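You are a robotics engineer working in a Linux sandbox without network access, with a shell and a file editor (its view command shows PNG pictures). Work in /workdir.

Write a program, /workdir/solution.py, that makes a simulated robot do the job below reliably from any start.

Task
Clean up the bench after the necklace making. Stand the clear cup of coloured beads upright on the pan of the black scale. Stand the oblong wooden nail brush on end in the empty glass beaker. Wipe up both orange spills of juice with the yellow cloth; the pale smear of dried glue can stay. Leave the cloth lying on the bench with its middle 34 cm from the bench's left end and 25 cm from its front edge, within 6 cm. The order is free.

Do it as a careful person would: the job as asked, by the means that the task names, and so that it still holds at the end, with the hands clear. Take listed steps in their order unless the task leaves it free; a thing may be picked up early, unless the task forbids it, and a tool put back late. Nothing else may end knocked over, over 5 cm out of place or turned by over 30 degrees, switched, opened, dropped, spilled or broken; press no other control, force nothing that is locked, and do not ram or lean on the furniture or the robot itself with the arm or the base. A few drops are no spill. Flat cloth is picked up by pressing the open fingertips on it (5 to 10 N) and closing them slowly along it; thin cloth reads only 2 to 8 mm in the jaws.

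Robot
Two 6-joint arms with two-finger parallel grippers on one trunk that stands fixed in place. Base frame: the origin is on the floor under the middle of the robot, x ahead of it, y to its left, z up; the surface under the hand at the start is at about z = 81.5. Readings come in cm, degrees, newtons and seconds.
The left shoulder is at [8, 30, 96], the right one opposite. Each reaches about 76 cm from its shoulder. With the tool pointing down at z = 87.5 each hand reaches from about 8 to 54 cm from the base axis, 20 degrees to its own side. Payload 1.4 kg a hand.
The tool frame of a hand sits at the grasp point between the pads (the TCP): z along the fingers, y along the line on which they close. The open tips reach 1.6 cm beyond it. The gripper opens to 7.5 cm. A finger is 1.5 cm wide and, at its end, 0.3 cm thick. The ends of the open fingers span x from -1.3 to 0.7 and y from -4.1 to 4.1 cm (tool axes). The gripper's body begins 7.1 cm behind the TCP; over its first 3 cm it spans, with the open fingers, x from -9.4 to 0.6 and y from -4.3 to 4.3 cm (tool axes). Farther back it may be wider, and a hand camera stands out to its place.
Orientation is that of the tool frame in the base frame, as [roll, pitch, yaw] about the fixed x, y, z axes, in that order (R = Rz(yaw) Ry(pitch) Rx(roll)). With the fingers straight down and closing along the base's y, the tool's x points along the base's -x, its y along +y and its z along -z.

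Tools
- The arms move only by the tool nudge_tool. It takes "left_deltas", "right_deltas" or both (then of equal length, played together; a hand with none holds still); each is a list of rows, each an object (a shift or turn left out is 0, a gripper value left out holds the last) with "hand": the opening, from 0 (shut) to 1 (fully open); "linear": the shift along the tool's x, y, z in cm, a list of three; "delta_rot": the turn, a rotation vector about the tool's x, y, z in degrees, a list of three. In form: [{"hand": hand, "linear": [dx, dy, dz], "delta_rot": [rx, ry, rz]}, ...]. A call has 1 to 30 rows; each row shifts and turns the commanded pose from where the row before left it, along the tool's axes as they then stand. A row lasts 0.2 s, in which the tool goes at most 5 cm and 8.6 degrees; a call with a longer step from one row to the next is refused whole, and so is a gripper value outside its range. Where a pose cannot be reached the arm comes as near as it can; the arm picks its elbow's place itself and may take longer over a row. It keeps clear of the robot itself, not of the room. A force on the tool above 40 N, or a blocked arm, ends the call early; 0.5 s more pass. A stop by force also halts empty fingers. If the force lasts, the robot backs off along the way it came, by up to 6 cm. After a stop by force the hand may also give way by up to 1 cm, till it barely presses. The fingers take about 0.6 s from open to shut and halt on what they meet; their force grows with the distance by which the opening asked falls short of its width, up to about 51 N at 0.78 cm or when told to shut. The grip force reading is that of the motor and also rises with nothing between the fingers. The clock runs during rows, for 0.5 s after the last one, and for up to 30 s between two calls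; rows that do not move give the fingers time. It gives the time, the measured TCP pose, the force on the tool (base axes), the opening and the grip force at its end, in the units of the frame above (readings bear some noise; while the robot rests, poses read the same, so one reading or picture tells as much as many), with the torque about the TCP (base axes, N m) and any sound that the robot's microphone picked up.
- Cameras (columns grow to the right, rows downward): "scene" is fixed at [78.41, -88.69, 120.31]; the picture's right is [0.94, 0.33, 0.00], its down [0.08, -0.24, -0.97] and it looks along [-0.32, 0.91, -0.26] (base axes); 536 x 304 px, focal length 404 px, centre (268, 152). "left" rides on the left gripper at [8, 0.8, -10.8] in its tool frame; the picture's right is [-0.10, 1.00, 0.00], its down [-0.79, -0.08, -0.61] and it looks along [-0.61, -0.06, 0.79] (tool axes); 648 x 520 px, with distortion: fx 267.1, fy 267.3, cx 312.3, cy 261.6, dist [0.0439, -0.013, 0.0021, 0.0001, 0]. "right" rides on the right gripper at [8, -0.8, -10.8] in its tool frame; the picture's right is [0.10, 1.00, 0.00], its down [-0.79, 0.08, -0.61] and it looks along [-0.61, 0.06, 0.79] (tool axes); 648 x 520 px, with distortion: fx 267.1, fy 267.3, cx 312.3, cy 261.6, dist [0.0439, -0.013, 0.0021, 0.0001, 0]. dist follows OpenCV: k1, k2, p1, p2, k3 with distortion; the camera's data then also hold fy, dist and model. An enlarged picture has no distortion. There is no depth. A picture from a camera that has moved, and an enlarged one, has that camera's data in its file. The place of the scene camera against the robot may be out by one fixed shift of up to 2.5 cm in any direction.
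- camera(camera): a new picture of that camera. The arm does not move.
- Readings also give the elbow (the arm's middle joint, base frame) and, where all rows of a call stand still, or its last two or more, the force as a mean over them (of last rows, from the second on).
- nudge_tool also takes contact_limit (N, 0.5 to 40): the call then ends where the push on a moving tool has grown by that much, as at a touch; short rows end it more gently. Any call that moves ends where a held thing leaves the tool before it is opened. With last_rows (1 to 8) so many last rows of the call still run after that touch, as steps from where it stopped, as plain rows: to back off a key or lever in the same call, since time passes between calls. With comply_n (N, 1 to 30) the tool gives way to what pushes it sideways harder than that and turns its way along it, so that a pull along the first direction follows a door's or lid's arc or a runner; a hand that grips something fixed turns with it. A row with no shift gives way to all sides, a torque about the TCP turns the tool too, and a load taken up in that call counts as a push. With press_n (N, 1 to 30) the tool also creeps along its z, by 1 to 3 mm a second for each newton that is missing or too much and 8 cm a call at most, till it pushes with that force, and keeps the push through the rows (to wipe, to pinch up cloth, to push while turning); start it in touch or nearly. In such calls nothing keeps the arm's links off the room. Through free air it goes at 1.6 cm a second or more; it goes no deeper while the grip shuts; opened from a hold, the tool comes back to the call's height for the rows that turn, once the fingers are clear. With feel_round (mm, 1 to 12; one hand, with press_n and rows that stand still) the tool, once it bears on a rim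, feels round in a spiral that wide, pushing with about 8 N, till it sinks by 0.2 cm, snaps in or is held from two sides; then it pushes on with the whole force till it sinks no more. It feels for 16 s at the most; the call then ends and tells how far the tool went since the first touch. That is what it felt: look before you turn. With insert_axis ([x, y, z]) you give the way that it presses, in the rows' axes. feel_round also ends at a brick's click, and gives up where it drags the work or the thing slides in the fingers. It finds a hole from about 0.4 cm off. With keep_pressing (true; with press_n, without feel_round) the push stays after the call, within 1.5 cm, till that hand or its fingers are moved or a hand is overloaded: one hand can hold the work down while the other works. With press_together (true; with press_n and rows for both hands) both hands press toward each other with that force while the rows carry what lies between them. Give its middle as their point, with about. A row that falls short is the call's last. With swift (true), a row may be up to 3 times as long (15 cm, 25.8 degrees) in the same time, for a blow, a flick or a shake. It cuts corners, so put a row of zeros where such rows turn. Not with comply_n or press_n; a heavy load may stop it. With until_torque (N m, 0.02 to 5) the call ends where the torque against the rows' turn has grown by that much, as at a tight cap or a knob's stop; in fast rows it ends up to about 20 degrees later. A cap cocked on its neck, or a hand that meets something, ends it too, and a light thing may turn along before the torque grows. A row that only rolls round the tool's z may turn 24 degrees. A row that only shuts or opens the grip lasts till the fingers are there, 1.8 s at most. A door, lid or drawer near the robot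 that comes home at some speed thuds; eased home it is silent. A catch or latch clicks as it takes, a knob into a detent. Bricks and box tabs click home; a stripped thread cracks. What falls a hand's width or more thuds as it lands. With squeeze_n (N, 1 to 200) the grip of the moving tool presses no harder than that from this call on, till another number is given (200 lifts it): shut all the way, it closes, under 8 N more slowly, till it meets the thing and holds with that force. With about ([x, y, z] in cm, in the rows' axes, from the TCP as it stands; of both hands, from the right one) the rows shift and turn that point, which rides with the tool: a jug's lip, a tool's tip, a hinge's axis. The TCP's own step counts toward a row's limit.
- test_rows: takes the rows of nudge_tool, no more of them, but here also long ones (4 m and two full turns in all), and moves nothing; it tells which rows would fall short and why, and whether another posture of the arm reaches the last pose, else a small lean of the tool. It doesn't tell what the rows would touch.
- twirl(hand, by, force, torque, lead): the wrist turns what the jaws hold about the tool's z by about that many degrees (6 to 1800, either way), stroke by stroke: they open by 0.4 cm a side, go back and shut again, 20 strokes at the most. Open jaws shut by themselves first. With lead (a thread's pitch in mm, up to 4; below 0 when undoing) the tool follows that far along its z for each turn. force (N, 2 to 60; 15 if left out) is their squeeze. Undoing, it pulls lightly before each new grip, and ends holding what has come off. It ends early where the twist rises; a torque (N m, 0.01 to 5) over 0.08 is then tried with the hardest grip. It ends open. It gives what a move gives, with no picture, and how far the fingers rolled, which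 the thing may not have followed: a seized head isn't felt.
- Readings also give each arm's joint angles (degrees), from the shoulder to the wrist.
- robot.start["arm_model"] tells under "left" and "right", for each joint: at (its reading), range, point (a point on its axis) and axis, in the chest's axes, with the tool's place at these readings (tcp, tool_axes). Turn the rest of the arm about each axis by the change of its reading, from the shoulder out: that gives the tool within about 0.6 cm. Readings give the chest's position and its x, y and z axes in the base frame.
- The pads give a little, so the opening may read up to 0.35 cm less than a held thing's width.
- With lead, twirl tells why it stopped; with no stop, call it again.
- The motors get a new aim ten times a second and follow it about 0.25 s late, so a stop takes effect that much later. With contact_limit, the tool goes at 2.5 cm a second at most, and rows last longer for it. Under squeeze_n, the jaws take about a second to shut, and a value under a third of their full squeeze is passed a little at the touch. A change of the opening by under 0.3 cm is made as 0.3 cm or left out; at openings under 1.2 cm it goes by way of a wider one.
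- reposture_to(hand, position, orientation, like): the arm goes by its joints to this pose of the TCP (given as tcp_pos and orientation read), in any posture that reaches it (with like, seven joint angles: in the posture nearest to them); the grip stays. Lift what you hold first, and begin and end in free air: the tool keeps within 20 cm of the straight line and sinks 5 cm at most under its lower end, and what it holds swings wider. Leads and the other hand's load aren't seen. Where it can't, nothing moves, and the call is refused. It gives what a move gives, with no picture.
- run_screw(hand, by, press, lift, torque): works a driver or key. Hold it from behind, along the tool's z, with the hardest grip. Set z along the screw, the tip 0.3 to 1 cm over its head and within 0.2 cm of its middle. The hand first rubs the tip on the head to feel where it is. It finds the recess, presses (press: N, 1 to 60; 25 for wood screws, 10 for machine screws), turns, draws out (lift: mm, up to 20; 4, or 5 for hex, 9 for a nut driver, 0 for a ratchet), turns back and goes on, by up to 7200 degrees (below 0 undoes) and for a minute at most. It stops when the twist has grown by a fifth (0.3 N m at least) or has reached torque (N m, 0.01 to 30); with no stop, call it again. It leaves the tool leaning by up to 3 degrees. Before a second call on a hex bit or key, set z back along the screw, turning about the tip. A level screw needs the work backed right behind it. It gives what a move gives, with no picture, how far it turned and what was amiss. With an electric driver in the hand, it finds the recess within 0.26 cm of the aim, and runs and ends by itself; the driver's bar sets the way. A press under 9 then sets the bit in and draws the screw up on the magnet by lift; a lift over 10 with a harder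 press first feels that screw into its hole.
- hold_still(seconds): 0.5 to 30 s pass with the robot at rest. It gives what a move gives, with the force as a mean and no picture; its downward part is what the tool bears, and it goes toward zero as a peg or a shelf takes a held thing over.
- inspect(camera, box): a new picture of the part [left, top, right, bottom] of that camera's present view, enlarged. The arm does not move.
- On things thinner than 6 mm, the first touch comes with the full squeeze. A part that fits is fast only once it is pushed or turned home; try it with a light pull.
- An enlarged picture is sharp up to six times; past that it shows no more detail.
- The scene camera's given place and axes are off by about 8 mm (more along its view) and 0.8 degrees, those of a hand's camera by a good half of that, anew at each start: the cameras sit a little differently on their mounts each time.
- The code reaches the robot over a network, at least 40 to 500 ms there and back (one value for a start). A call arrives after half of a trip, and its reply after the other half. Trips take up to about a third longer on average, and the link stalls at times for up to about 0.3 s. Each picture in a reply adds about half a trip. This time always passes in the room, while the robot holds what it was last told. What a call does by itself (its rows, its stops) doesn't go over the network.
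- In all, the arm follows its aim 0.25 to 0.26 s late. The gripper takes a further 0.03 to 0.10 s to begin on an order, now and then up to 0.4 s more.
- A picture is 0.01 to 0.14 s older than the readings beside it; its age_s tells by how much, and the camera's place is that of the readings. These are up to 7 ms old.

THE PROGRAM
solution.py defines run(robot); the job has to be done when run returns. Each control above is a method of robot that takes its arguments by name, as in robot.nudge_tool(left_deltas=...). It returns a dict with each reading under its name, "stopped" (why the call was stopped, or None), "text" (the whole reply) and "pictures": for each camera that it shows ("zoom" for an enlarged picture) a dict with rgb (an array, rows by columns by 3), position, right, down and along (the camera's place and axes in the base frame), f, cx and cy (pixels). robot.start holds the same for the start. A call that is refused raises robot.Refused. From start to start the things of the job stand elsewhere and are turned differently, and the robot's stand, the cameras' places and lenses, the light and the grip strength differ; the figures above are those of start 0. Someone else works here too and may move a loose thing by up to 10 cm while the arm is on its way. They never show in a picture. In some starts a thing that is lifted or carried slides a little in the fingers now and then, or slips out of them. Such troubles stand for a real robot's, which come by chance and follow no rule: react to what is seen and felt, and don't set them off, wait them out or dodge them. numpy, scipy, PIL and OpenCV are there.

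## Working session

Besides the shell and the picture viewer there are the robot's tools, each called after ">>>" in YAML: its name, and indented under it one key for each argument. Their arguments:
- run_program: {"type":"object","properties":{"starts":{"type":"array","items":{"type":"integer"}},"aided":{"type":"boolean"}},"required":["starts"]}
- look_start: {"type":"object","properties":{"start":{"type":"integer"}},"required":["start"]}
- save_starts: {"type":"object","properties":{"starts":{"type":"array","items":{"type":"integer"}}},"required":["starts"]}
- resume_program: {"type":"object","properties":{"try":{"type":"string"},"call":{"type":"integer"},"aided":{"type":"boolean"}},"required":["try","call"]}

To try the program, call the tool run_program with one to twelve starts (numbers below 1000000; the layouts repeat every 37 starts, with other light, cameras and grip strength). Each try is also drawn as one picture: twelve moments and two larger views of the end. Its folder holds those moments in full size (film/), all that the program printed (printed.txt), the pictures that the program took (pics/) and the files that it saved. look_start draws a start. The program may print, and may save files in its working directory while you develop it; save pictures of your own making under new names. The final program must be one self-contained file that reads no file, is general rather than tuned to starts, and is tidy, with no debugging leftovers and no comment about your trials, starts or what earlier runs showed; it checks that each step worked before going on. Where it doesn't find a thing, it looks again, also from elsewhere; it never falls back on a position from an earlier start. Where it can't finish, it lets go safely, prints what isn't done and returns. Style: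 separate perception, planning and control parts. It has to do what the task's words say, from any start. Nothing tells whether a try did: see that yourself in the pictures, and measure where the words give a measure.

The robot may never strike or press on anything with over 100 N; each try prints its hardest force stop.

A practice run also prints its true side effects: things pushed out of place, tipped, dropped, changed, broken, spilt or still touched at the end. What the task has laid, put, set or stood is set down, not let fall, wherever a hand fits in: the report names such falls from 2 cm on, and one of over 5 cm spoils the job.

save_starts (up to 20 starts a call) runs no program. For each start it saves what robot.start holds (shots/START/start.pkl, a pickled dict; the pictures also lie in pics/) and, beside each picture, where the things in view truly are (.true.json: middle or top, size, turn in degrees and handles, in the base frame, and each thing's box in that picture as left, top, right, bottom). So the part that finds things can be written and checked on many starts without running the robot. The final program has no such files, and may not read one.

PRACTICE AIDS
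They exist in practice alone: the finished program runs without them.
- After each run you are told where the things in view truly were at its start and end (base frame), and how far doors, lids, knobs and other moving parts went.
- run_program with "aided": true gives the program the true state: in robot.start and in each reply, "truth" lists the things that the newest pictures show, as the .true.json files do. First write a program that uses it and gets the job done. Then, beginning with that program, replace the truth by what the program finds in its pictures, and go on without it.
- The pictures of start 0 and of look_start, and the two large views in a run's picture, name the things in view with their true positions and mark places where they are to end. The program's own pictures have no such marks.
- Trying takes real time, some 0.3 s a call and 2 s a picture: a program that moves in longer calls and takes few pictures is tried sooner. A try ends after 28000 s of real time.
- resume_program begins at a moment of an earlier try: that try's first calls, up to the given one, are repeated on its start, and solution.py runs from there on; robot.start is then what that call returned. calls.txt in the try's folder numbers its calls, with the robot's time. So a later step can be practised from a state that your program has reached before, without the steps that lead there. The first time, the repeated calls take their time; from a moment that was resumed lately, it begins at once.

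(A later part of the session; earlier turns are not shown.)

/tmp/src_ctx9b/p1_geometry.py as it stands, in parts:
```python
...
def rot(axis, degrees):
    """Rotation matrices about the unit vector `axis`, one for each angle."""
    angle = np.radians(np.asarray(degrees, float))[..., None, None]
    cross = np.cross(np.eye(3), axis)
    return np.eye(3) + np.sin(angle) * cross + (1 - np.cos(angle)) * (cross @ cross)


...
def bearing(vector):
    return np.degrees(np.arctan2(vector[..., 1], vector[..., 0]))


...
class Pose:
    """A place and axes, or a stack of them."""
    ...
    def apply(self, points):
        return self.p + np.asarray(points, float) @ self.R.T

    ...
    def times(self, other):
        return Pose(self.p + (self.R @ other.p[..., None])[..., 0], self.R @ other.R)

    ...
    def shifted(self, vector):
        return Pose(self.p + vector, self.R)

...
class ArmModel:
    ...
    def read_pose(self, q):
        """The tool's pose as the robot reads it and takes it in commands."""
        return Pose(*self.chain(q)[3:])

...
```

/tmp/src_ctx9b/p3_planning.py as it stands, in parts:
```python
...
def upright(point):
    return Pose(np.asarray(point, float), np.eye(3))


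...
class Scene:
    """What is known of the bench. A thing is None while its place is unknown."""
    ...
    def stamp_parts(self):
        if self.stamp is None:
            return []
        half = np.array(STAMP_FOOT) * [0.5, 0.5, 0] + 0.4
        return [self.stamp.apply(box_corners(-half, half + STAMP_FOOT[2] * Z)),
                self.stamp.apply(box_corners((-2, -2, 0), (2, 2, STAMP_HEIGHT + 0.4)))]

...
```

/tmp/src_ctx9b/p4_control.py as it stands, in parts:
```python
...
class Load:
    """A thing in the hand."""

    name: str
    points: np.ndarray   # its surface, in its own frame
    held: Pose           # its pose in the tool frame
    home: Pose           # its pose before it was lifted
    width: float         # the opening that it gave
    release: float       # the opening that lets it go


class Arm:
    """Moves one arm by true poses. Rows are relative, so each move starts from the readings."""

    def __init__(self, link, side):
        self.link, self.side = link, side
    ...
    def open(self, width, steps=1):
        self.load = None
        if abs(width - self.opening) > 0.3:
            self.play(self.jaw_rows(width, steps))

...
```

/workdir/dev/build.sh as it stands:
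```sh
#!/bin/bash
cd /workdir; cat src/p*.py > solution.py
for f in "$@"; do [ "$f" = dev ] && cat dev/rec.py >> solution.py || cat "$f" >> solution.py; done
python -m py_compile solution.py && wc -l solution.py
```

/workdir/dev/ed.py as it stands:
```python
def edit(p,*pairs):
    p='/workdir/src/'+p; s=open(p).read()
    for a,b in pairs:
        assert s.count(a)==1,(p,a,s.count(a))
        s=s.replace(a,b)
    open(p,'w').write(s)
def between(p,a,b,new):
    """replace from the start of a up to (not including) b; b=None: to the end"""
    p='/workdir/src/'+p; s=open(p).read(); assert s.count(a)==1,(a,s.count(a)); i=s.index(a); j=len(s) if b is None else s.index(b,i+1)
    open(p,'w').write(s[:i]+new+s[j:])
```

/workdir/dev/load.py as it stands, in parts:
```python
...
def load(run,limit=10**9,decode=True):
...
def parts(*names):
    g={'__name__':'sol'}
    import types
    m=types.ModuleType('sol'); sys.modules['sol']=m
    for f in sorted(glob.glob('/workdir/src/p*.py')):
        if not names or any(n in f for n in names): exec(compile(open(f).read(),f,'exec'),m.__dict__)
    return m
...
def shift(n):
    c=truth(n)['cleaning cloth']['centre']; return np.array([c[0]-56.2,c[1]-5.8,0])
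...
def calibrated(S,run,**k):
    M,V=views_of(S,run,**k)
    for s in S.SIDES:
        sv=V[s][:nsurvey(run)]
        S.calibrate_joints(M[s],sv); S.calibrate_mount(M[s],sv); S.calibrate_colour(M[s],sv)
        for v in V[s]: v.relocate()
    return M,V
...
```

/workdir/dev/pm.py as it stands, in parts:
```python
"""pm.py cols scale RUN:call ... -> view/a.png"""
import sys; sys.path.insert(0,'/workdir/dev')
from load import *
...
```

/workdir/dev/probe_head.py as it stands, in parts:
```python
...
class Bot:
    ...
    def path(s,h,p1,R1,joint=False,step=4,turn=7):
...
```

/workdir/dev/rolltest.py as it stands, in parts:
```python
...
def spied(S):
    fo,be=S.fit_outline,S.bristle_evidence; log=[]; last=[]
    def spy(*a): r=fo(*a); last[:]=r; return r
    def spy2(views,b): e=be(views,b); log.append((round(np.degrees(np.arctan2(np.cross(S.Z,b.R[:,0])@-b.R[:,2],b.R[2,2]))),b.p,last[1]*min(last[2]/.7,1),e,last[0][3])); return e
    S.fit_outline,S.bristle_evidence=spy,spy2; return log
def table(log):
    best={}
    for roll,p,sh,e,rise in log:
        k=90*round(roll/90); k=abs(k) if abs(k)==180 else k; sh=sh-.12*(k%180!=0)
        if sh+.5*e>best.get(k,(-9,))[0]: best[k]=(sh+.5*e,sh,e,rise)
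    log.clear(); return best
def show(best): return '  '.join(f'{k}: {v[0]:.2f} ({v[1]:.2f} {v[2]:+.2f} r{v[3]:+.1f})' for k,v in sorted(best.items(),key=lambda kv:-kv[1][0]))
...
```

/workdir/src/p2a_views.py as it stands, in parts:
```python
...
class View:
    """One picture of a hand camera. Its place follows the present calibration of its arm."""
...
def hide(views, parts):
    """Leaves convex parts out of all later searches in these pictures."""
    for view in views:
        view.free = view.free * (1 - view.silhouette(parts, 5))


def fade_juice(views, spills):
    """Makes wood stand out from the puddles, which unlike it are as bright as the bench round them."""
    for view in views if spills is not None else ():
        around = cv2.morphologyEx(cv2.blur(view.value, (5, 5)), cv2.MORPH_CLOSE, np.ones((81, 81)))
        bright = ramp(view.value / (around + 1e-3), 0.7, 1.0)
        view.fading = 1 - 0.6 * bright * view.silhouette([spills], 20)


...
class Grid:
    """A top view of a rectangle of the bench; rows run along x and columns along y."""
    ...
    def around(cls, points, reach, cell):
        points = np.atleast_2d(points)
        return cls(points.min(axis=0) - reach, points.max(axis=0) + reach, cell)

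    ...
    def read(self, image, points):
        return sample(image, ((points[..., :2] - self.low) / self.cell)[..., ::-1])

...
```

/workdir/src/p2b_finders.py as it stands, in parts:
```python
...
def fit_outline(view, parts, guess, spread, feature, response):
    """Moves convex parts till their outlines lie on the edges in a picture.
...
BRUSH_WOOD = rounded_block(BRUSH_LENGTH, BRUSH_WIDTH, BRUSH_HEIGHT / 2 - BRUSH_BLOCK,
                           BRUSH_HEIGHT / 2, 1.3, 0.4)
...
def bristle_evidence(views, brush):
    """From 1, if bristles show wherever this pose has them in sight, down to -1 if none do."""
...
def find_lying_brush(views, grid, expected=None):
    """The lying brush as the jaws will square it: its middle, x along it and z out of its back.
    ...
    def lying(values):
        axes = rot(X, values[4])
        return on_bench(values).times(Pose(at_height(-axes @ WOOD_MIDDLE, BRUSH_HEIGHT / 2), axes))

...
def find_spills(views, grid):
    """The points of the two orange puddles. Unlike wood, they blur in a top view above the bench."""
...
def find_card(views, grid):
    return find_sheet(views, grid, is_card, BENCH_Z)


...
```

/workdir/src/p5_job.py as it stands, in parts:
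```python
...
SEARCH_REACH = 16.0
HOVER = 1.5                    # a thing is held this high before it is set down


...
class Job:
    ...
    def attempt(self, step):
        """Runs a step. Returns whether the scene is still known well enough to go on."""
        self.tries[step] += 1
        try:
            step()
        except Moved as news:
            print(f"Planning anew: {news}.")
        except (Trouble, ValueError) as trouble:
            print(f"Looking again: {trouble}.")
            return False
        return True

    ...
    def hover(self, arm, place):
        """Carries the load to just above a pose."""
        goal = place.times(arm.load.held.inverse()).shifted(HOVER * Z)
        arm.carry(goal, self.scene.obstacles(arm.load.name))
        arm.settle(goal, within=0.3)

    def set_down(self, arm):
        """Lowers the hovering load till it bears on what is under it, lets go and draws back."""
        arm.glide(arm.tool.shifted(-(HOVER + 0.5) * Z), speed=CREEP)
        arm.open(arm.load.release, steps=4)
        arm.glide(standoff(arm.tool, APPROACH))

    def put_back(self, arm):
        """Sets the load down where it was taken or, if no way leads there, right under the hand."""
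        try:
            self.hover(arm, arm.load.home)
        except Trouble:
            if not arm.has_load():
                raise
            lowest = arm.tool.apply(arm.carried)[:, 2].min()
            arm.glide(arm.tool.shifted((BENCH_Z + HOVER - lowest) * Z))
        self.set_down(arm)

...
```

View /workdir/view/a.png

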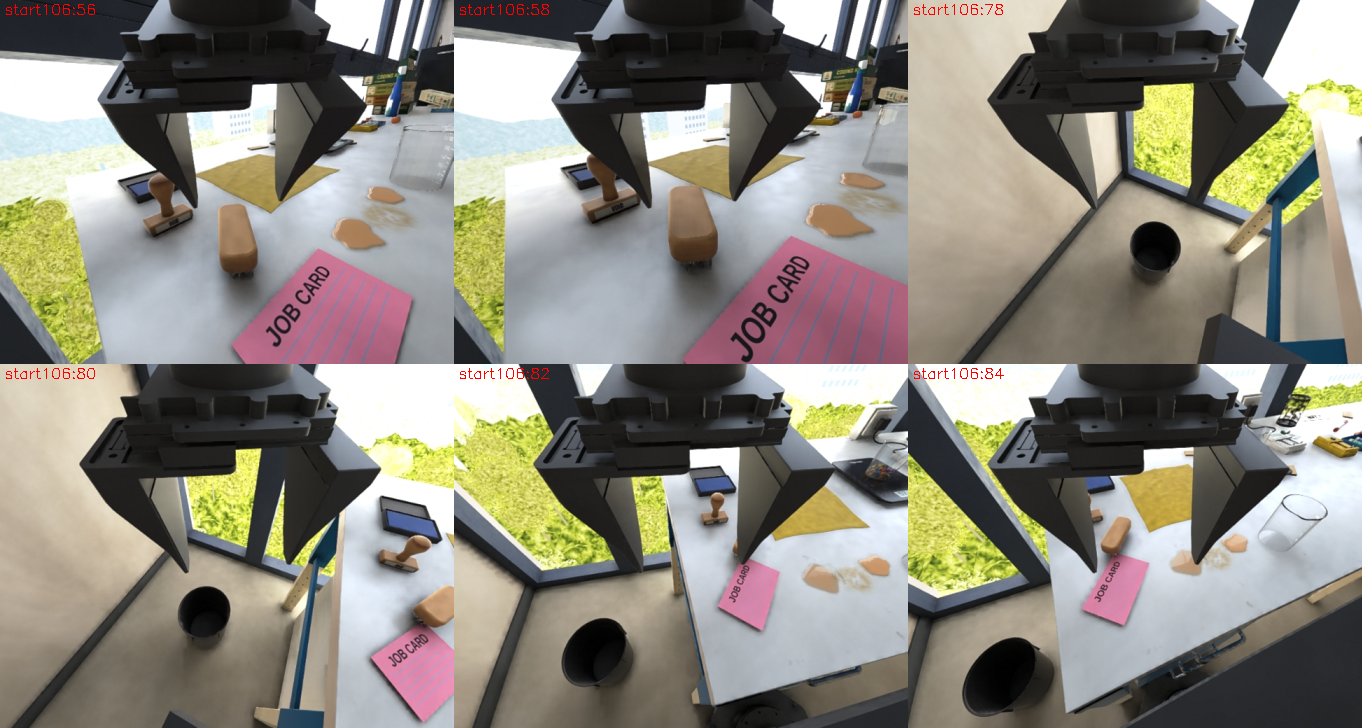

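```bash
cd /workdir; grep -l turned runs/02[2-9]_*/out.txt runs/03[01]_*/out.txt | wc -l; ls runs/02[2-9]_*/out.txt runs/03[01]_*/out.txt | wc -l
```

```text
33
76
```

```bash
cd /workdir; grep -E "Looking again|Planning anew" runs/02[2-9]_*/out.txt runs/03[01]_*/out.txt | sed -E 's/runs\///; s/\/out.txt//; s/_start/:/; s/ [0-9]+s\]//; s/Looking again: //; s/stopped in row [0-9]+ \((left|right) hand\)://; s/; the commanded.*//' | grep -v "brush has moved" | cut -c1-120; cat > /tmp/f.py <<'E'
import re,glob
for f in sorted(glob.glob('/workdir/runs/0[23]*/out.txt')):
    if int(f.split('/')[3][:3])<22: continue
    t=open(f).read()
    h=[(float(m[1]),[float(x) for x in m[2].split(',')],[float(x) for x in m[3].split(',')]) for m in re.finditer(r'held brush ([\d.]+) \(array\(\[([^\]]*)\]\), array\(\[([^\]]*)\]\)',t)]
    big=[(w,p,round(r[1])) for w,p,r in h if abs(r[1])>9]
    if big or 'held brush' in t and re.search(r'held brush [\d.]+ None',t): print(f.split('/')[3],big[:3],len(re.findall(r'held brush [\d.]+ None',t)))
E
python3 /tmp/f.py
```

```text
022:76:[60 the brush is out of sight.
022:76:[110 the brush is out of sight.
022:76:[154 the brush is out of sight.
022:76:[192 the brush is out of sight.
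022:79:[67 the left arm stopped:  the held thing left the tool
022:79:[112 the brush is out of sight.
023:90:[49 the scale is not under the cup.
023:95:[68 the left arm stopped:  the held thing left the tool
025:97:[52 the scale is not under the cup.
026:74:[48 the scale is not under the cup.
028:2024:[139 Planning anew: the cloth is not under the fingers.
029:4029:[70 the beaker is out of sight.
029:4029:[133 the beaker is out of sight.
029:5116:[90 the beaker is out of sight.
029:5124:[79 the beaker is out of this hand's reach.
029:5124:[122 no way to take the brush.
029:5124:[170 the beaker is out of sight.
029:5124:[172 the right arm stopped:  the held thing left the tool
029:5124:[214 the brush is out of sight.
029:5124:[258 the brush is out of sight.
029:5124:[293 no way to take the brush.
029:5124:[331 the brush is out of sight.
029:5124:[375 the brush is out of sight.
029:5124:[415 no arm can pull the cloth that way.
029:5124:[451 no arm can pull the cloth that way.
029:5124:[485 no arm can pull the cloth that way.
029:5124:[517 no arm can pull the cloth that way.
029:5124:[551 no arm can pull the cloth that way.
029:5124:[585 no arm can pull the cloth that way.
029:5124:[617 no arm can pull the cloth that way.
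029:5124:[651 no arm can pull the cloth that way.
031:7401:[61 the brush is out of sight.
022_start79 [(3.65, [0.52, 0.12, 3.88], -13)] 0
031_start7422 [(3.51, [2.61, -0.06, 1.53], 10), (3.51, [2.65, -0.04, 1.66], -10)] 0
035_start84 [(3.31, [2.73, -0.19, 1.09], 12)] 0
```

```bash
cd /workdir; cat > /tmp/e.py <<'E'
import sys; sys.path.insert(0,'/workdir/dev')
from ed import *
edit('p4_control.py',('''    release: float       # the opening that lets it go
''','''    release: float       # the opening that lets it go

    @property
    def hover(self):
        """How high it is held before it is set down. The brush needs room to swing in the fingers."""
        return 4.0 if self.name == "brush" else 1.5
'''))
edit('p5_job.py',('HOVER = 1.5                    # a thing is held this high before it is set down\n',''),
('.shifted(HOVER * Z)','.shifted(arm.load.hover * Z)'),('-(HOVER + 0.5) * Z','-(arm.load.hover + 0.5) * Z'),('BENCH_Z + HOVER - lowest','BENCH_Z + arm.load.hover - lowest'))
E
python3 /tmp/e.py; grep -n HOVER src/*; for r in 77 81 84 89 97 100; do echo $r $(grep -E "\] brush (\[|not)" runs/036_start$r/out.txt | sed -E 's/^\[([0-9]+) [0-9]+s\] brush/\1/; s/ 83.2 *\] 1//; s/\[//' | tr '\n' ';'); done; python3 dev/pm.py 4 0.6 036_start97:111,153,192,354 036_start77:109,111 036_start84:113,127
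```

```text
77 57 42.87 16.39;59 42.88 16.32;108 34.15 -7.22;110 35.91 -0.45;114 36. -0.53;119 36.07 -0.61;
81 59 42.11 32.65;62 42.16 32.87;114 33.01 4.22;117 33.08 4.23;
84 59 44.29 8.69;61 44.27 8.67;112 32.47 -13.4 ;115 32.59 -13.48 ;123 30.06 -13.92 ;128 34.05 -9.16;132 34.1 -8.91;135 34.21 -8.88;
89 58 42.95 23.11;60 42.97 23.14;110 36.44 -8.45;112 36.48 -8.42;
97 58 45.07 51.71;61 45.1 51.75;111 not seen 1;153 not seen 1;192 not seen 1;233 not seen 1;274 not seen 1;313 not seen 1;353 39.19 40.5 ;356 39.15 40.58;
100 61 45.65 30.54;64 45.58 30.42;148 34.65 0.47;151 34.65 0.62;
```

View /workdir/view/a.png

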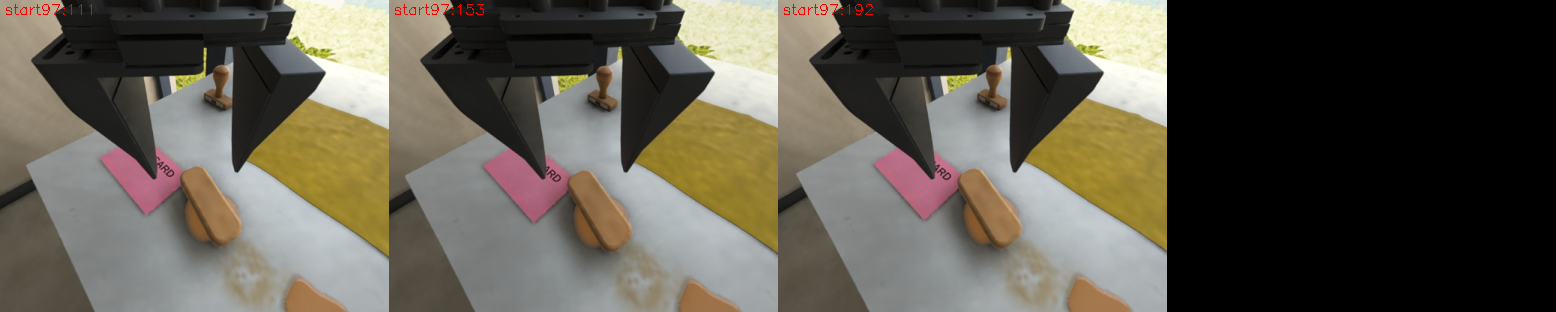

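```bash
cd /workdir; cat > dev/wetset.py <<'E'
"""wetset.py : cache the views of brushes on puddles, with their true poses"""
import sys,warnings,re; sys.path.insert(0,'/workdir/dev'); warnings.simplefilter('ignore')
from load import *
S=parts(); out=[]
# run, truth (x,y,heading,roll), survey end calls, close calls with the expected pose
for run,T,svs,cs in (('036_start97',(39.15,40.55,72,0),(108,148,188,309),{111:(38.4,41.5,49),153:(38.4,41.8,47),313:(38.2,41,53),353:(39.3,40.1,63),356:(39.2,40.5,70)}),
   ('036_start100',(34.65,.55,76,0),(110,144),{148:(33.9,.9,78),151:(34.65,.5,76)}),
   ('036_start77',(34.15,-7.2,156,0),(105,),{108:(35.25,-7.6,156)}),
   ('036_start81',(33.05,4.2,51,0),(110,),{114:(32.7,4.4,50),117:(33,4.2,51)}),
   ('036_start84',(32.5,-13.4,172,0),(109,),{112:(32.3,-13,172),115:(32.5,-13.4,172)}),
   ('036_start89',(36.45,-8.4,54,0),(106,),{110:(36.35,-8.4,55),112:(36.4,-8.4,55)}),
   ('035_start20460',(34.8,-16.3,115,180),(105,145),{108:(33.5,-14,115),148:(35,-16.1,113),151:(35.3,-16.2,106)}),
   ('035_start20460',(32.9,-10,113,180),(194,235,276),{198:(31.9,-10.6,90),239:(31.8,-10.7,90),279:(32.2,-10.6,90)})):
    M,V=calibrated(S,run,keep=lambda i,n:i in cs or any(e-34<i<=e for e in svs)); sh=shift(int(run.split('start')[1]))
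    first=[v for s in V for v in V[s][:8]]; spills=S.find_spills(first,S.Grid(np.array([20,-6,0])+sh,np.array([42,22,0])+sh,.3))
    pack=lambda v:(dict(rgb=cv2.imencode('.png',v.rgb)[1],f=v.matrix[0,0],fy=v.matrix[1,1],cx=v.matrix[0,2],cy=v.matrix[1,2],dist=v.distortion,position=(c:=M[v.side].read_pose(v.joints).times(v.mount)).p,right=c.R[:,0],down=c.R[:,1],along=c.R[:,2]),v.side,v.joints,v.opening)
    for e in svs: out.append((run,e,T,None,spills,sh,M,[pack(v) for s in V for v in [v for v in V[s] if v.call<=e][-8:]]))
    for c,E in cs.items(): out.append((run,c,T,E,spills,sh,M,[pack(v) for s in V for v in V[s] if v.call==c]))
pickle.dump(out,open('/tmp/wet.pkl','wb'))
E
cat > dev/wettest.py <<'E'
"""wettest.py : the lying-brush finder on the cached brushes on puddles"""
import sys,warnings,time; sys.path.insert(0,'/workdir/dev'); warnings.simplefilter('ignore')
from rolltest import *
def test(S,verbose=True):
    log=spied(S); good=n=0; t=time.time()
    for run,c,T,E,spills,sh,M,pics in pickle.load(open('/tmp/wet.pkl','rb')):
        vs=[S.View({**p,'rgb':cv2.imdecode(p['rgb'],1)},M[s],j,o) for p,s,j,o in pics]
        S.hide(vs,S.Scene(stamp=S.upright(np.array([53,30,81.5])+sh)).stamp_parts()); S.fade_juice(vs,spills)
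        e=E and S.Pose(np.array([*E[:2],83.2]),S.rot(S.Z,E[2])@S.rot(S.X,T[3]))
        b=S.find_lying_brush(vs,S.Grid.around(np.array([*T[:2],0]),20 if e is None else 16,.3 if e is None else .2),e); tb=table(log)
        d,a,up=(9,99,0) if b is None else (np.linalg.norm(b.p[:2]-T[:2]),abs((S.bearing(b.R[:,0])-T[2]+90)%180-90),b.R[2,2]*np.cos(np.radians(T[3])))
        ok=d<(1.2 if e is None else .7) and a<7 and up>.5; good+=ok; n+=1
        if verbose and not ok: print(' ',run[9:],c,'survey' if e is None else 'close',f'd {d:.1f} a {a:.0f} up {up:.0f}',show(tb)[:100])
    print(good,'of',n,round(time.time()-t))
if __name__=='__main__': test(parts())
E
python3 dev/wetset.py && python3 dev/wettest.py
```

```text
  97 108 survey d 0.5 a 8 up 1 0: 0.72 (0.72 -0.00 r+0.1)  90: 0.40 (0.58 -0.36 r+0.2)  180: 0.33 (0.63 -0.59 r-0.2)  -90: 0.17 (0.
  97 148 survey d 1.4 a 25 up 1 0: 0.61 (0.61 +0.00 r-0.3)  -90: 0.46 (0.51 -0.10 r-0.1)  180: 0.27 (0.65 -0.76 r+0.0)  90: 0.22 (0.
  97 188 survey d 1.3 a 25 up 1 0: 0.65 (0.65 +0.00 r-0.3)  -90: 0.41 (0.49 -0.16 r-0.1)  180: 0.26 (0.65 -0.78 r+0.0)  90: 0.21 (0.
  97 309 survey d 1.1 a 19 up 1 0: 0.58 (0.58 +0.00 r-0.1)  90: 0.28 (0.44 -0.33 r-0.3)  180: 0.16 (0.56 -0.81 r+0.2)
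  97 111 close d 9.0 a 99 up 0 180: 0.06 (0.47 -0.82 r-0.0)
  97 153 close d 9.0 a 99 up 0 
  100 110 survey d 9.0 a 99 up 0 0: 0.48 (0.48 +0.00 r-0.0)  180: 0.08 (0.47 -0.77 r+0.3)
  100 144 survey d 2.1 a 27 up 1 0: 0.57 (0.57 -0.00 r+0.1)  180: 0.18 (0.52 -0.69 r+0.3)
  20460 194 survey d 1.1 a 22 up 1 180: 0.99 (0.66 +0.65 r+0.3)  0: 0.71 (0.71 +0.00 r+0.0)  -90: 0.66 (0.61 +0.11 r+0.0)  90: 0.27 (0.
  20460 235 survey d 1.3 a 23 up 1 180: 0.96 (0.66 +0.62 r+0.2)  0: 0.75 (0.75 +0.00 r+0.0)  -90: 0.63 (0.55 +0.16 r+0.1)  90: 0.21 (0.
  20460 276 survey d 0.9 a 22 up 1 180: 1.02 (0.67 +0.70 r+0.4)  -90: 0.79 (0.51 +0.55 r-0.2)  0: 0.70 (0.70 +0.00 r-0.1)  90: 0.15 (0.
24 of 35 94
```

```bash
cd /workdir; cat > /tmp/e.py <<'E'
import sys; sys.path.insert(0,'/workdir/dev')
from ed import *
between('p2b_finders.py','    best, best_score = None, 0.55\n','def wooden_columns','''    best, best_score, best_share = None, 0.55, 0.0
    for turn in (0, 22, -22):
        for (guess, view), roll in product(guesses, (0, 180, 80, -80)):
            on_side = roll % 180 != 0
            values, found, seen = fit_outline(
                view, lambda v: [lying(v).apply(BRUSH_WOOD)], np.append(guess + turn * Z, [0, roll]),
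                np.array([1.0, 1.0, 15.0, 0.15, 6.0 if on_side else 0.3]), is_orange, falling_edge)
            share = found * min(seen / 0.7, 1)
            if share > 0.45 and abs(values[3]) < 1.2:
                score = share + 0.5 * bristle_evidence(views, lying(values)) - 0.12 * on_side
                if score > best_score:
                    best = lying([*values[:3], 0, 90 * round(roll / 90)])
                    best_score, best_share = score, share
        if best_share > 0.8:
            break
    return best


''')
E
python3 /tmp/e.py; python3 dev/wettest.py
```

```text
  97 108 survey d 0.6 a 8 up 1 0: 0.76 (0.76 -0.00 r+0.1)  90: 0.40 (0.58 -0.36 r+0.2)  180: 0.37 (0.51 -0.28 r-0.1)  -90: 0.22 (0.
  97 111 close d 0.7 a 1 up 0 0: 0.76 (0.76 +0.00 r+0.5)  -90: 0.66 (0.66 +0.00 r+0.5)  180: 0.06 (0.47 -0.82 r-0.0)
  97 153 close d 0.7 a 2 up 0 0: 0.78 (0.78 +0.00 r+0.5)
  100 110 survey d 9.0 a 99 up 0 0: 0.48 (0.48 +0.00 r-0.0)  -90: 0.22 (0.36 -0.28 r-0.0)  180: 0.08 (0.47 -0.77 r+0.3)  90: 0.06 (0.
31 of 35 173
```

```bash
cd /workdir; cat > /tmp/e.py <<'E'
import sys; sys.path.insert(0,'/workdir/dev')
from ed import *
edit('p2b_finders.py',('if share > 0.45 and abs(values[3]) < 1.2:','if share > 0.45 and abs(values[3]) < 1.2 and abs(values[4] - roll) < 22:'))
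E
python3 /tmp/e.py; (python3 dev/wettest.py; python3 dev/rolltest.py | cut -c1-130) > /tmp/o1.txt 2>&1 & python3 dev/brushtest.py 2>&1 | cut -c1-170; wait; cat /tmp/o1.txt
```

```text
022_start76 60 was [] now None 0: 0.47 (0.47 +0.00 r+0.2)
026_start101 60 was [44.83 33.71 83.2 ] now [44.83 33.69 83.2 ] 0: 0.70 (0.70 +0.00 r+0.3)  180: 0.11 (0.54 -0.85 r+0.1)  90: -0.13 (0.34 -0.94 r+0.0)
028_start3128 58 was [47.88 22.36 83.2 ] now [47.88 22.4  83.2 ] 0: 0.70 (0.70 +0.00 r-0.0)  -90: 0.63 (0.63 +0.00 r+0.1)  180: 0.44 (0.62 -0.37 r+0.1)  90: 0.37 (0.52 -0
029_start4023 61 was [44.53 34.05 83.2 ] now [44.53 34.05 83.2 ] 0: 0.71 (0.71 +0.00 r+0.2)  180: 0.08 (0.54 -0.92 r+0.1)  90: 0.04 (0.36 -0.64 r-0.0)
029_start5124 214 was [] now [36.47  3.06 83.2 ] 90: 0.98 (0.73 +0.51 r+0.3)  0: 0.46 (0.46 +0.00 r+0.2)  180: 0.35 (0.52 -0.33 r-0.0)  -90: 0.35 (0.74 -0.79 r+0.3)
029_start5124 255 was [36.45  3.11 83.2 ] now [36.33  3.06 83.2 ] 90: 1.05 (0.72 +0.67 r+0.5)  0: 0.52 (0.52 +0.00 r+0.2)  180: 0.36 (0.52 -0.33 r-0.1)  -90: 0.32 (0.71 -
029_start5124 258 was [] now [36.47  3.01 83.2 ] 90: 0.97 (0.68 +0.59 r+0.3)  0: 0.49 (0.49 +0.00 r-0.2)  180: 0.37 (0.54 -0.33 r-0.4)  -90: 0.24 (0.64 -0.81 r+0.2)
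029_start5124 331 was [] now [36.36  3.05 83.2 ] 90: 0.80 (0.62 +0.36 r+0.2)  0: 0.50 (0.50 +0.00 r+0.2)  -90: 0.35 (0.59 -0.47 r+0.3)  180: 0.30 (0.47 -0.33 r-0.1)
029_start5124 372 was [36.3   3.02 83.2 ] now [36.34  3.02 83.2 ] 90: 0.95 (0.69 +0.52 r+0.3)  0: 0.49 (0.49 +0.00 r+0.1)  180: 0.33 (0.47 -0.28 r+0.1)  -90: 0.27 (0.68 -
029_start5124 375 was [] now [36.51  3.09 83.2 ] 90: 0.93 (0.66 +0.53 r+0.2)  0: 0.50 (0.50 +0.00 r-0.1)  180: 0.33 (0.50 -0.33 r-0.1)  -90: 0.23 (0.64 -0.80 r+0.3)
233 [[ 0.    0.    0.    0.01  9.  ]
 [ 0.46  0.99  1.    1.    1.  ]
 [-0.53  0.54  0.94  1.    1.  ]
 [-1.   -1.   -1.   -0.92 -0.28]
 [ 0.84  1.12  1.77  1.96  5.98]]
  97 108 survey d 0.6 a 8 up 1 0: 0.76 (0.76 -0.00 r+0.1)  90: 0.40 (0.58 -0.36 r+0.2)  180: 0.37 (0.51 -0.28 r-0.1)  -90: 0.22 (0.
  97 111 close d 9.0 a 99 up 0 180: 0.06 (0.47 -0.82 r-0.0)
  97 153 close d 9.0 a 99 up 0 
  100 110 survey d 9.0 a 99 up 0 0: 0.48 (0.48 +0.00 r-0.0)  -90: 0.22 (0.36 -0.28 r-0.0)  180: 0.08 (0.47 -0.77 r+0.3)  90: 0.06 (0.
31 of 35 179
032_start20172 92 (array([23.68, -5.28, 83.2 ]), array([ 0.4, -0.9,  0. ])) 90: 1.06 (0.88 +0.37 r+0.1)  0: 0.68 (0.68 +0.00 r-0.5
032_start20172 131 (array([23.63, -5.19, 83.2 ]), array([ 0.4, -0.9,  0. ])) 90: 1.07 (0.87 +0.38 r+0.1)  0: 1.02 (1.00 +0.03 r-0.
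032_start20172 171 (array([23.62, -5.06, 83.2 ]), array([ 0.4, -0.9,  0. ])) 90: 1.02 (0.81 +0.42 r+0.1)  -90: 0.57 (0.82 -0.50 r+
032_start20172 205 (array([23.66, -5.33, 83.2 ]), array([ 0.4, -0.9,  0. ])) 90: 1.06 (0.88 +0.36 r+0.1)  0: 0.64 (0.64 +0.00 r-0.
   127 (array([23.78, -5.35, 83.2 ]), array([ 0.4, -0.9,  0. ])) 90: 1.20 (0.87 +0.67 r+0.4)  -90: 0.58 (0.88 -0.60 r+0.5)  0: 0.5
   166 (array([23.9 , -5.35, 83.2 ]), array([ 0.4, -0.9,  0. ])) 90: 1.20 (0.87 +0.67 r+0.4)  -90: 0.62 (0.88 -0.53 r+0.5)  0: 0.5
   241 (array([23.79, -5.35, 83.2 ]), array([ 0.4, -0.9,  0. ])) 90: 1.21 (0.88 +0.65 r+0.4)  -90: 0.59 (0.88 -0.59 r+0.4)  0: 0.5
   279 (array([23.77, -5.39, 83.2 ]), array([ 0.4, -0.9,  0. ])) 90: 1.22 (0.88 +0.67 r+0.4)  -90: 0.59 (0.88 -0.57 r+0.4)  0: 0.5
   320 (array([23.92, -5.33, 83.2 ]), array([ 0.4, -0.9,  0. ])) 90: 1.21 (0.88 +0.66 r+0.4)  -90: 0.63 (0.88 -0.50 r+0.4)  0: 0.5
   361 (array([23.78, -5.37, 83.2 ]), array([ 0.4, -0.9,  0. ])) 90: 1.22 (0.88 +0.69 r+0.4)  -90: 0.61 (0.88 -0.54 r+0.5)  0: 0.5
032_start20460 75 (array([42.71,  8.27, 83.2 ]), array([ 0., -0., -1.])) 180: 1.43 (0.99 +0.88 r+0.0)  0: 0.99 (0.99 +0.00 r-0.6) 
032_start20460 146 (array([42.8 ,  7.71, 83.2 ]), array([ 0., -0., -1.])) 180: 1.46 (1.00 +0.91 r+0.1)  0: 1.00 (1.00 +0.01 r-0.6)
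032_start20460 211 (array([42.74,  7.64, 83.2 ]), array([ 0., -0., -1.])) 180: 1.47 (1.00 +0.95 r+0.1)  -90: 1.00 (0.85 +0.28 r-0.
   111 (array([42.52,  8.24, 83.2 ]), array([ 0., -0., -1.])) 180: 1.47 (1.00 +0.94 r+0.3)  0: 1.00 (1.00 +0.00 r-0.7)  90: 0.43 (
   116 (array([42.42,  8.18, 83.2 ]), array([ 0., -0., -1.])) 180: 1.48 (1.00 +0.96 r+0.3)  0: 1.00 (1.00 +0.00 r-1.0)  90: 0.67 (
   182 (array([42.63,  7.87, 83.2 ]), array([ 0., -0., -1.])) 180: 1.49 (1.00 +0.97 r+0.3)  0: 1.00 (1.00 +0.00 r-0.8)  -90: 0.38 
   184 (array([42.58,  7.89, 83.2 ]), array([ 0., -0., -1.])) 180: 1.48 (1.00 +0.96 r+0.3)  0: 1.00 (1.00 +0.00 r-1.0) 1.8
   246 (array([42.61,  7.76, 83.2 ]), array([ 0., -0., -1.])) 180: 1.48 (1.00 +0.95 r+0.3)  0: 1.00 (1.00 +0.00 r-0.8) 1.7
   248 (array([42.6,  7.9, 83.2]), array([ 0., -0., -1.])) 180: 1.46 (1.00 +0.92 r+0.3)  0: 1.00 (1.00 +0.00 r-1.0) 1.7
```

```bash
cd /workdir; cp -r src /tmp/src_ctx10a; ls runs/036_start89 runs/036_start89/film; cat dev/cardv.py; grep camera runs/036_start89/calls.txt | awk '$1>130 && $1<192{print $1}' | paste -sd,
```

```text
runs/036_start89:
calls.txt
film
film.png
out.txt
pics
printed.txt
rec.pkl
solution.py

runs/036_start89/film:
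00_0s.png
01_24s.png
02_43s.png
03_75s.png
04_99s.png
05_119s.png
06_154s.png
07_186s.png
08_236s.png
09_300s.png
10_358s.png
11_434s.png
"""cardv.py RUN : top views round the card in each picture that shows it"""
import sys,warnings; sys.path.insert(0,'/workdir/dev'); warnings.simplefilter('ignore')
from load import *
S=parts(); run=sys.argv[1]; n=int(run.split('start')[1]); sh=shift(n)
M,V=calibrated(S,run); A=sorted(V['left']+V['right'],key=lambda v:v.call)
g=S.Grid(np.array([20,0])+sh[:2],np.array([56,40])+sh[:2],.2); P=g.points(81.5); ims=[]
for v in A:
    if v.sees(np.array([[32,y,81.5] for y in (21,24,27,30,33)])+sh).mean()<.5 or v.call<int(sys.argv[2]): continue
    im=(S.sample(v.balanced,v.project(P))*190).clip(0,255).astype(np.uint8)[::-1,::-1,::-1].copy()
    cv2.rectangle(im,(int((40-33.4)*5),int((56-35.8)*5)),(int((40-20.6)*5),int((56-28.2)*5)),(255,0,0),1)
    cv2.putText(im,f'{v.call}',(4,14),0,.5,(0,0,255),1); ims.append(im)
while len(ims)%6: ims.append(np.zeros_like(ims[0]))
cv2.imwrite('/workdir/view/a.png',np.vstack([np.hstack(ims[i:i+6]) for i in range(0,len(ims),6)]))
133,136,138,143,162,164,168,185,187
```

```bash
cd /workdir; cat > dev/cardstat.py <<'E'
"""cardstat.py : how far the card moved between the first and last survey of each full run; passes made"""
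import sys,warnings,re; sys.path.insert(0,'/workdir/dev'); warnings.simplefilter('ignore')
from load import *
from multiprocessing import Pool
def one(run):
    S=parts(); txt=open(f'/workdir/runs/{run}/out.txt').read()
    drags=len(re.findall(r'\] drag ',txt))
    if not drags: return None
    e=[int(m[1]) for m in re.finditer(r'\[(\d+) \d+s\] survey: in beaker',txt)][-1]
    M,V=calibrated(S,run,keep=lambda i,n:e-34<i<=e); sh=shift(int(run.split('start')[1])); g=S.Grid.around(np.array([32,27,0])+sh,16,.2); r=[]
    for vs in ([v for s in V for v in V[s][:8]],[v for s in V for v in [v for v in V[s] if v.call<=e][-8:]]):
        c=S.find_card(vs,g); (x,y),(w,h),a=cv2.minAreaRect(c[:,:2].astype(np.float32)); r.append((x,y,a+90*(w<h)))
    return run,round(float(np.hypot(r[0][0]-r[1][0],r[0][1]-r[1][1])),1),round((r[1][2]-r[0][2]+90)%180-90),drags,re.findall(r'juice ([\d.]+)',txt)
if __name__=='__main__':
    runs=sorted(os.path.basename(r) for r in glob.glob('/workdir/runs/*_start*') if int(os.path.basename(r)[:3])>=int(sys.argv[1]) and os.path.exists(r+'/rec.pkl') and os.path.exists(r+'/out.txt'))
    with Pool(2,maxtasksperchild=3) as p: rows=[r for r in p.imap(one,runs) if r]
    print(len(rows),'runs; passes',np.bincount([r[3] for r in rows]))
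    for r in rows:
        if r[1]>.8 or abs(r[2])>5: print(*r)
E
python3 dev/cardstat.py 25; python3 dev/cardv.py 036_start89 130
```

```text
65 runs; passes [ 0 25 20 17  3]
025_start104 0.9 -7 3 ['43.63', '1.48', '0.04', '0.04']
026_start89 1.8 -15 2 ['43.49', '3.58', '0.11']
028_start2019 2.4 19 3 ['42.32', '0.58', '0.0', '0.0']
028_start2024 2.0 -10 4 ['42.55', '2.52', '0.36', '0.47', '0.0']
036_start106 2.6 50 2 ['48.62', '0.36', '0.0']
036_start89 3.4 -16 2 ['53.66', '4.25', '0.02']
```

View /workdir/view/a.png

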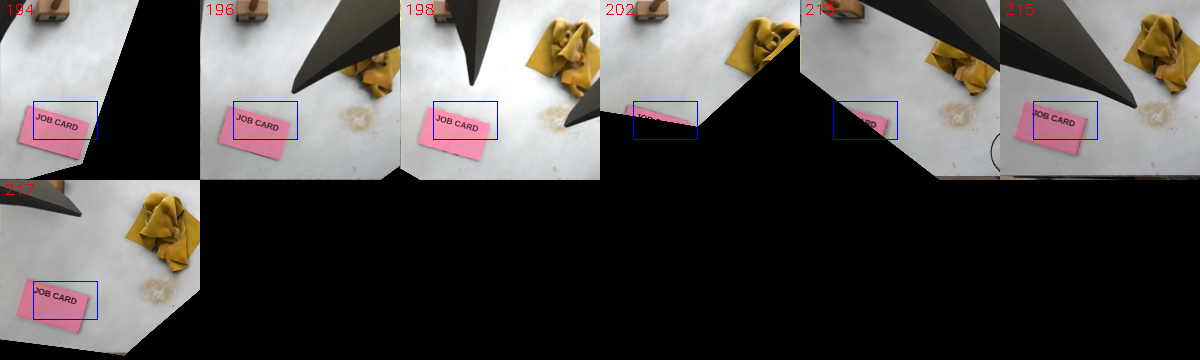

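```bash
cd /workdir; dev/build.sh dev; cat dev/sum.py | head -30; cat dev/endv.py
```

```text
2181 solution.py
"""sum.py NNN : compact log of each run of a batch"""
import sys,glob,re,os
for d in sorted(glob.glob(f'/workdir/runs/{sys.argv[1]}_start*'),key=os.path.getmtime):
    L=open(d+'/out.txt').read().replace('array','').replace('np.float64','').splitlines(); out=[]
    for l in L:
        m=re.match(r'\[(\d+) (\d+)s\] (.*)',l)
        if not m: continue
        c,t,x=m.groups(); x=re.sub(r'[\[\]()]','',x); x=re.sub(r'\s+',' ',x)
        if re.search(r'Looking again|Planning anew|Not done|Error|not seen|Traceback',x): out.append(f'\n   !{c} {x[:110]}\n    ')
        elif x.startswith('cup grip'): out.append('cg'+x[8:]+';')
        elif x.startswith('rim share'): out.append('rim '+x.split()[2][:4]+';')
        elif x.startswith('wood in'): out.append('wood '+x.split()[3][:4]+';')
        elif x.startswith('brush down'): out.append('bz '+x.split()[-1]+';')
        elif x.startswith('down'): out.append('dn F'+x.split()[-1]+';')
        elif x.startswith('pinched'): out.append('pinch '+x.split()[1]+';')
        elif x.startswith('dragged'): out.append('drag '+x.split()[1]+';')
        elif x.startswith('juice'): out.append('J '+x.split()[1]+' A'+x.split()[-1]+';')
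        elif x.startswith('turned'): out.append('TURN;')
        elif x.startswith('brush grip'): out.append('bg'+x[10:]+';')
        elif x.startswith('push'): out.append('PUSH;')
        elif x.startswith('real'): out.append(f'END {t}s '+x)
    print(os.path.basename(d),' '.join(out).replace('\n     \n','\n'))
"""endv.py RUN... : top view of the spills' place from the last survey (best views), contrast raised"""
import sys,warnings; sys.path.insert(0,'/workdir/dev'); warnings.simplefilter('ignore')
from load import *
S=parts(); ims=[]
for a in sys.argv[1:]:
    run,*c=a.split(':'); n=int(run.split('start')[1]); M=V=A=vs=v=None; M,V=calibrated(S,run,keep=lambda i,k:i==int(c[0]) if c else i>k-36); sh=shift(n); A=sorted(V['left']+V['right'],key=lambda v:v.call)
    vs=[v for v in A if v.call==int(c[0])] if c else A[-16:]
    g=S.Grid(np.array([20,-12])+sh[:2],np.array([60,26])+sh[:2],.125); P=g.points(81.5)
    v=max(vs,key=lambda v:v.sees(P[::8,::8]).mean()+.3*v.sees(P[80:145,80:240][::4,::4]).mean()-np.linalg.norm(v.camera.p-np.array([36,8,81.5])-sh)/150)
    im=(S.sample(v.balanced,v.project(P))*190).clip(0,255).astype(np.uint8)[::-1,::-1,::-1].copy()
    for p,r in (((34.1,15),2.8),((34.1,2),2.8),((45,6),6)): cv2.circle(im,(int((26-p[1])*8),int((60-p[0])*8)),int(r*8+8*(r<3)),(255,0,0),1)
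    cv2.putText(im,f'{run[4:]}:{v.call}',(4,14),0,.5,(0,0,255),1); ims.append(im)
while len(ims)%4 and len(ims)>4: ims.append(np.zeros_like(ims[0]))
cv2.imwrite('/workdir/view/a.png',np.vstack([np.hstack(ims[i:i+4]) for i in range(0,len(ims),4)]))
```

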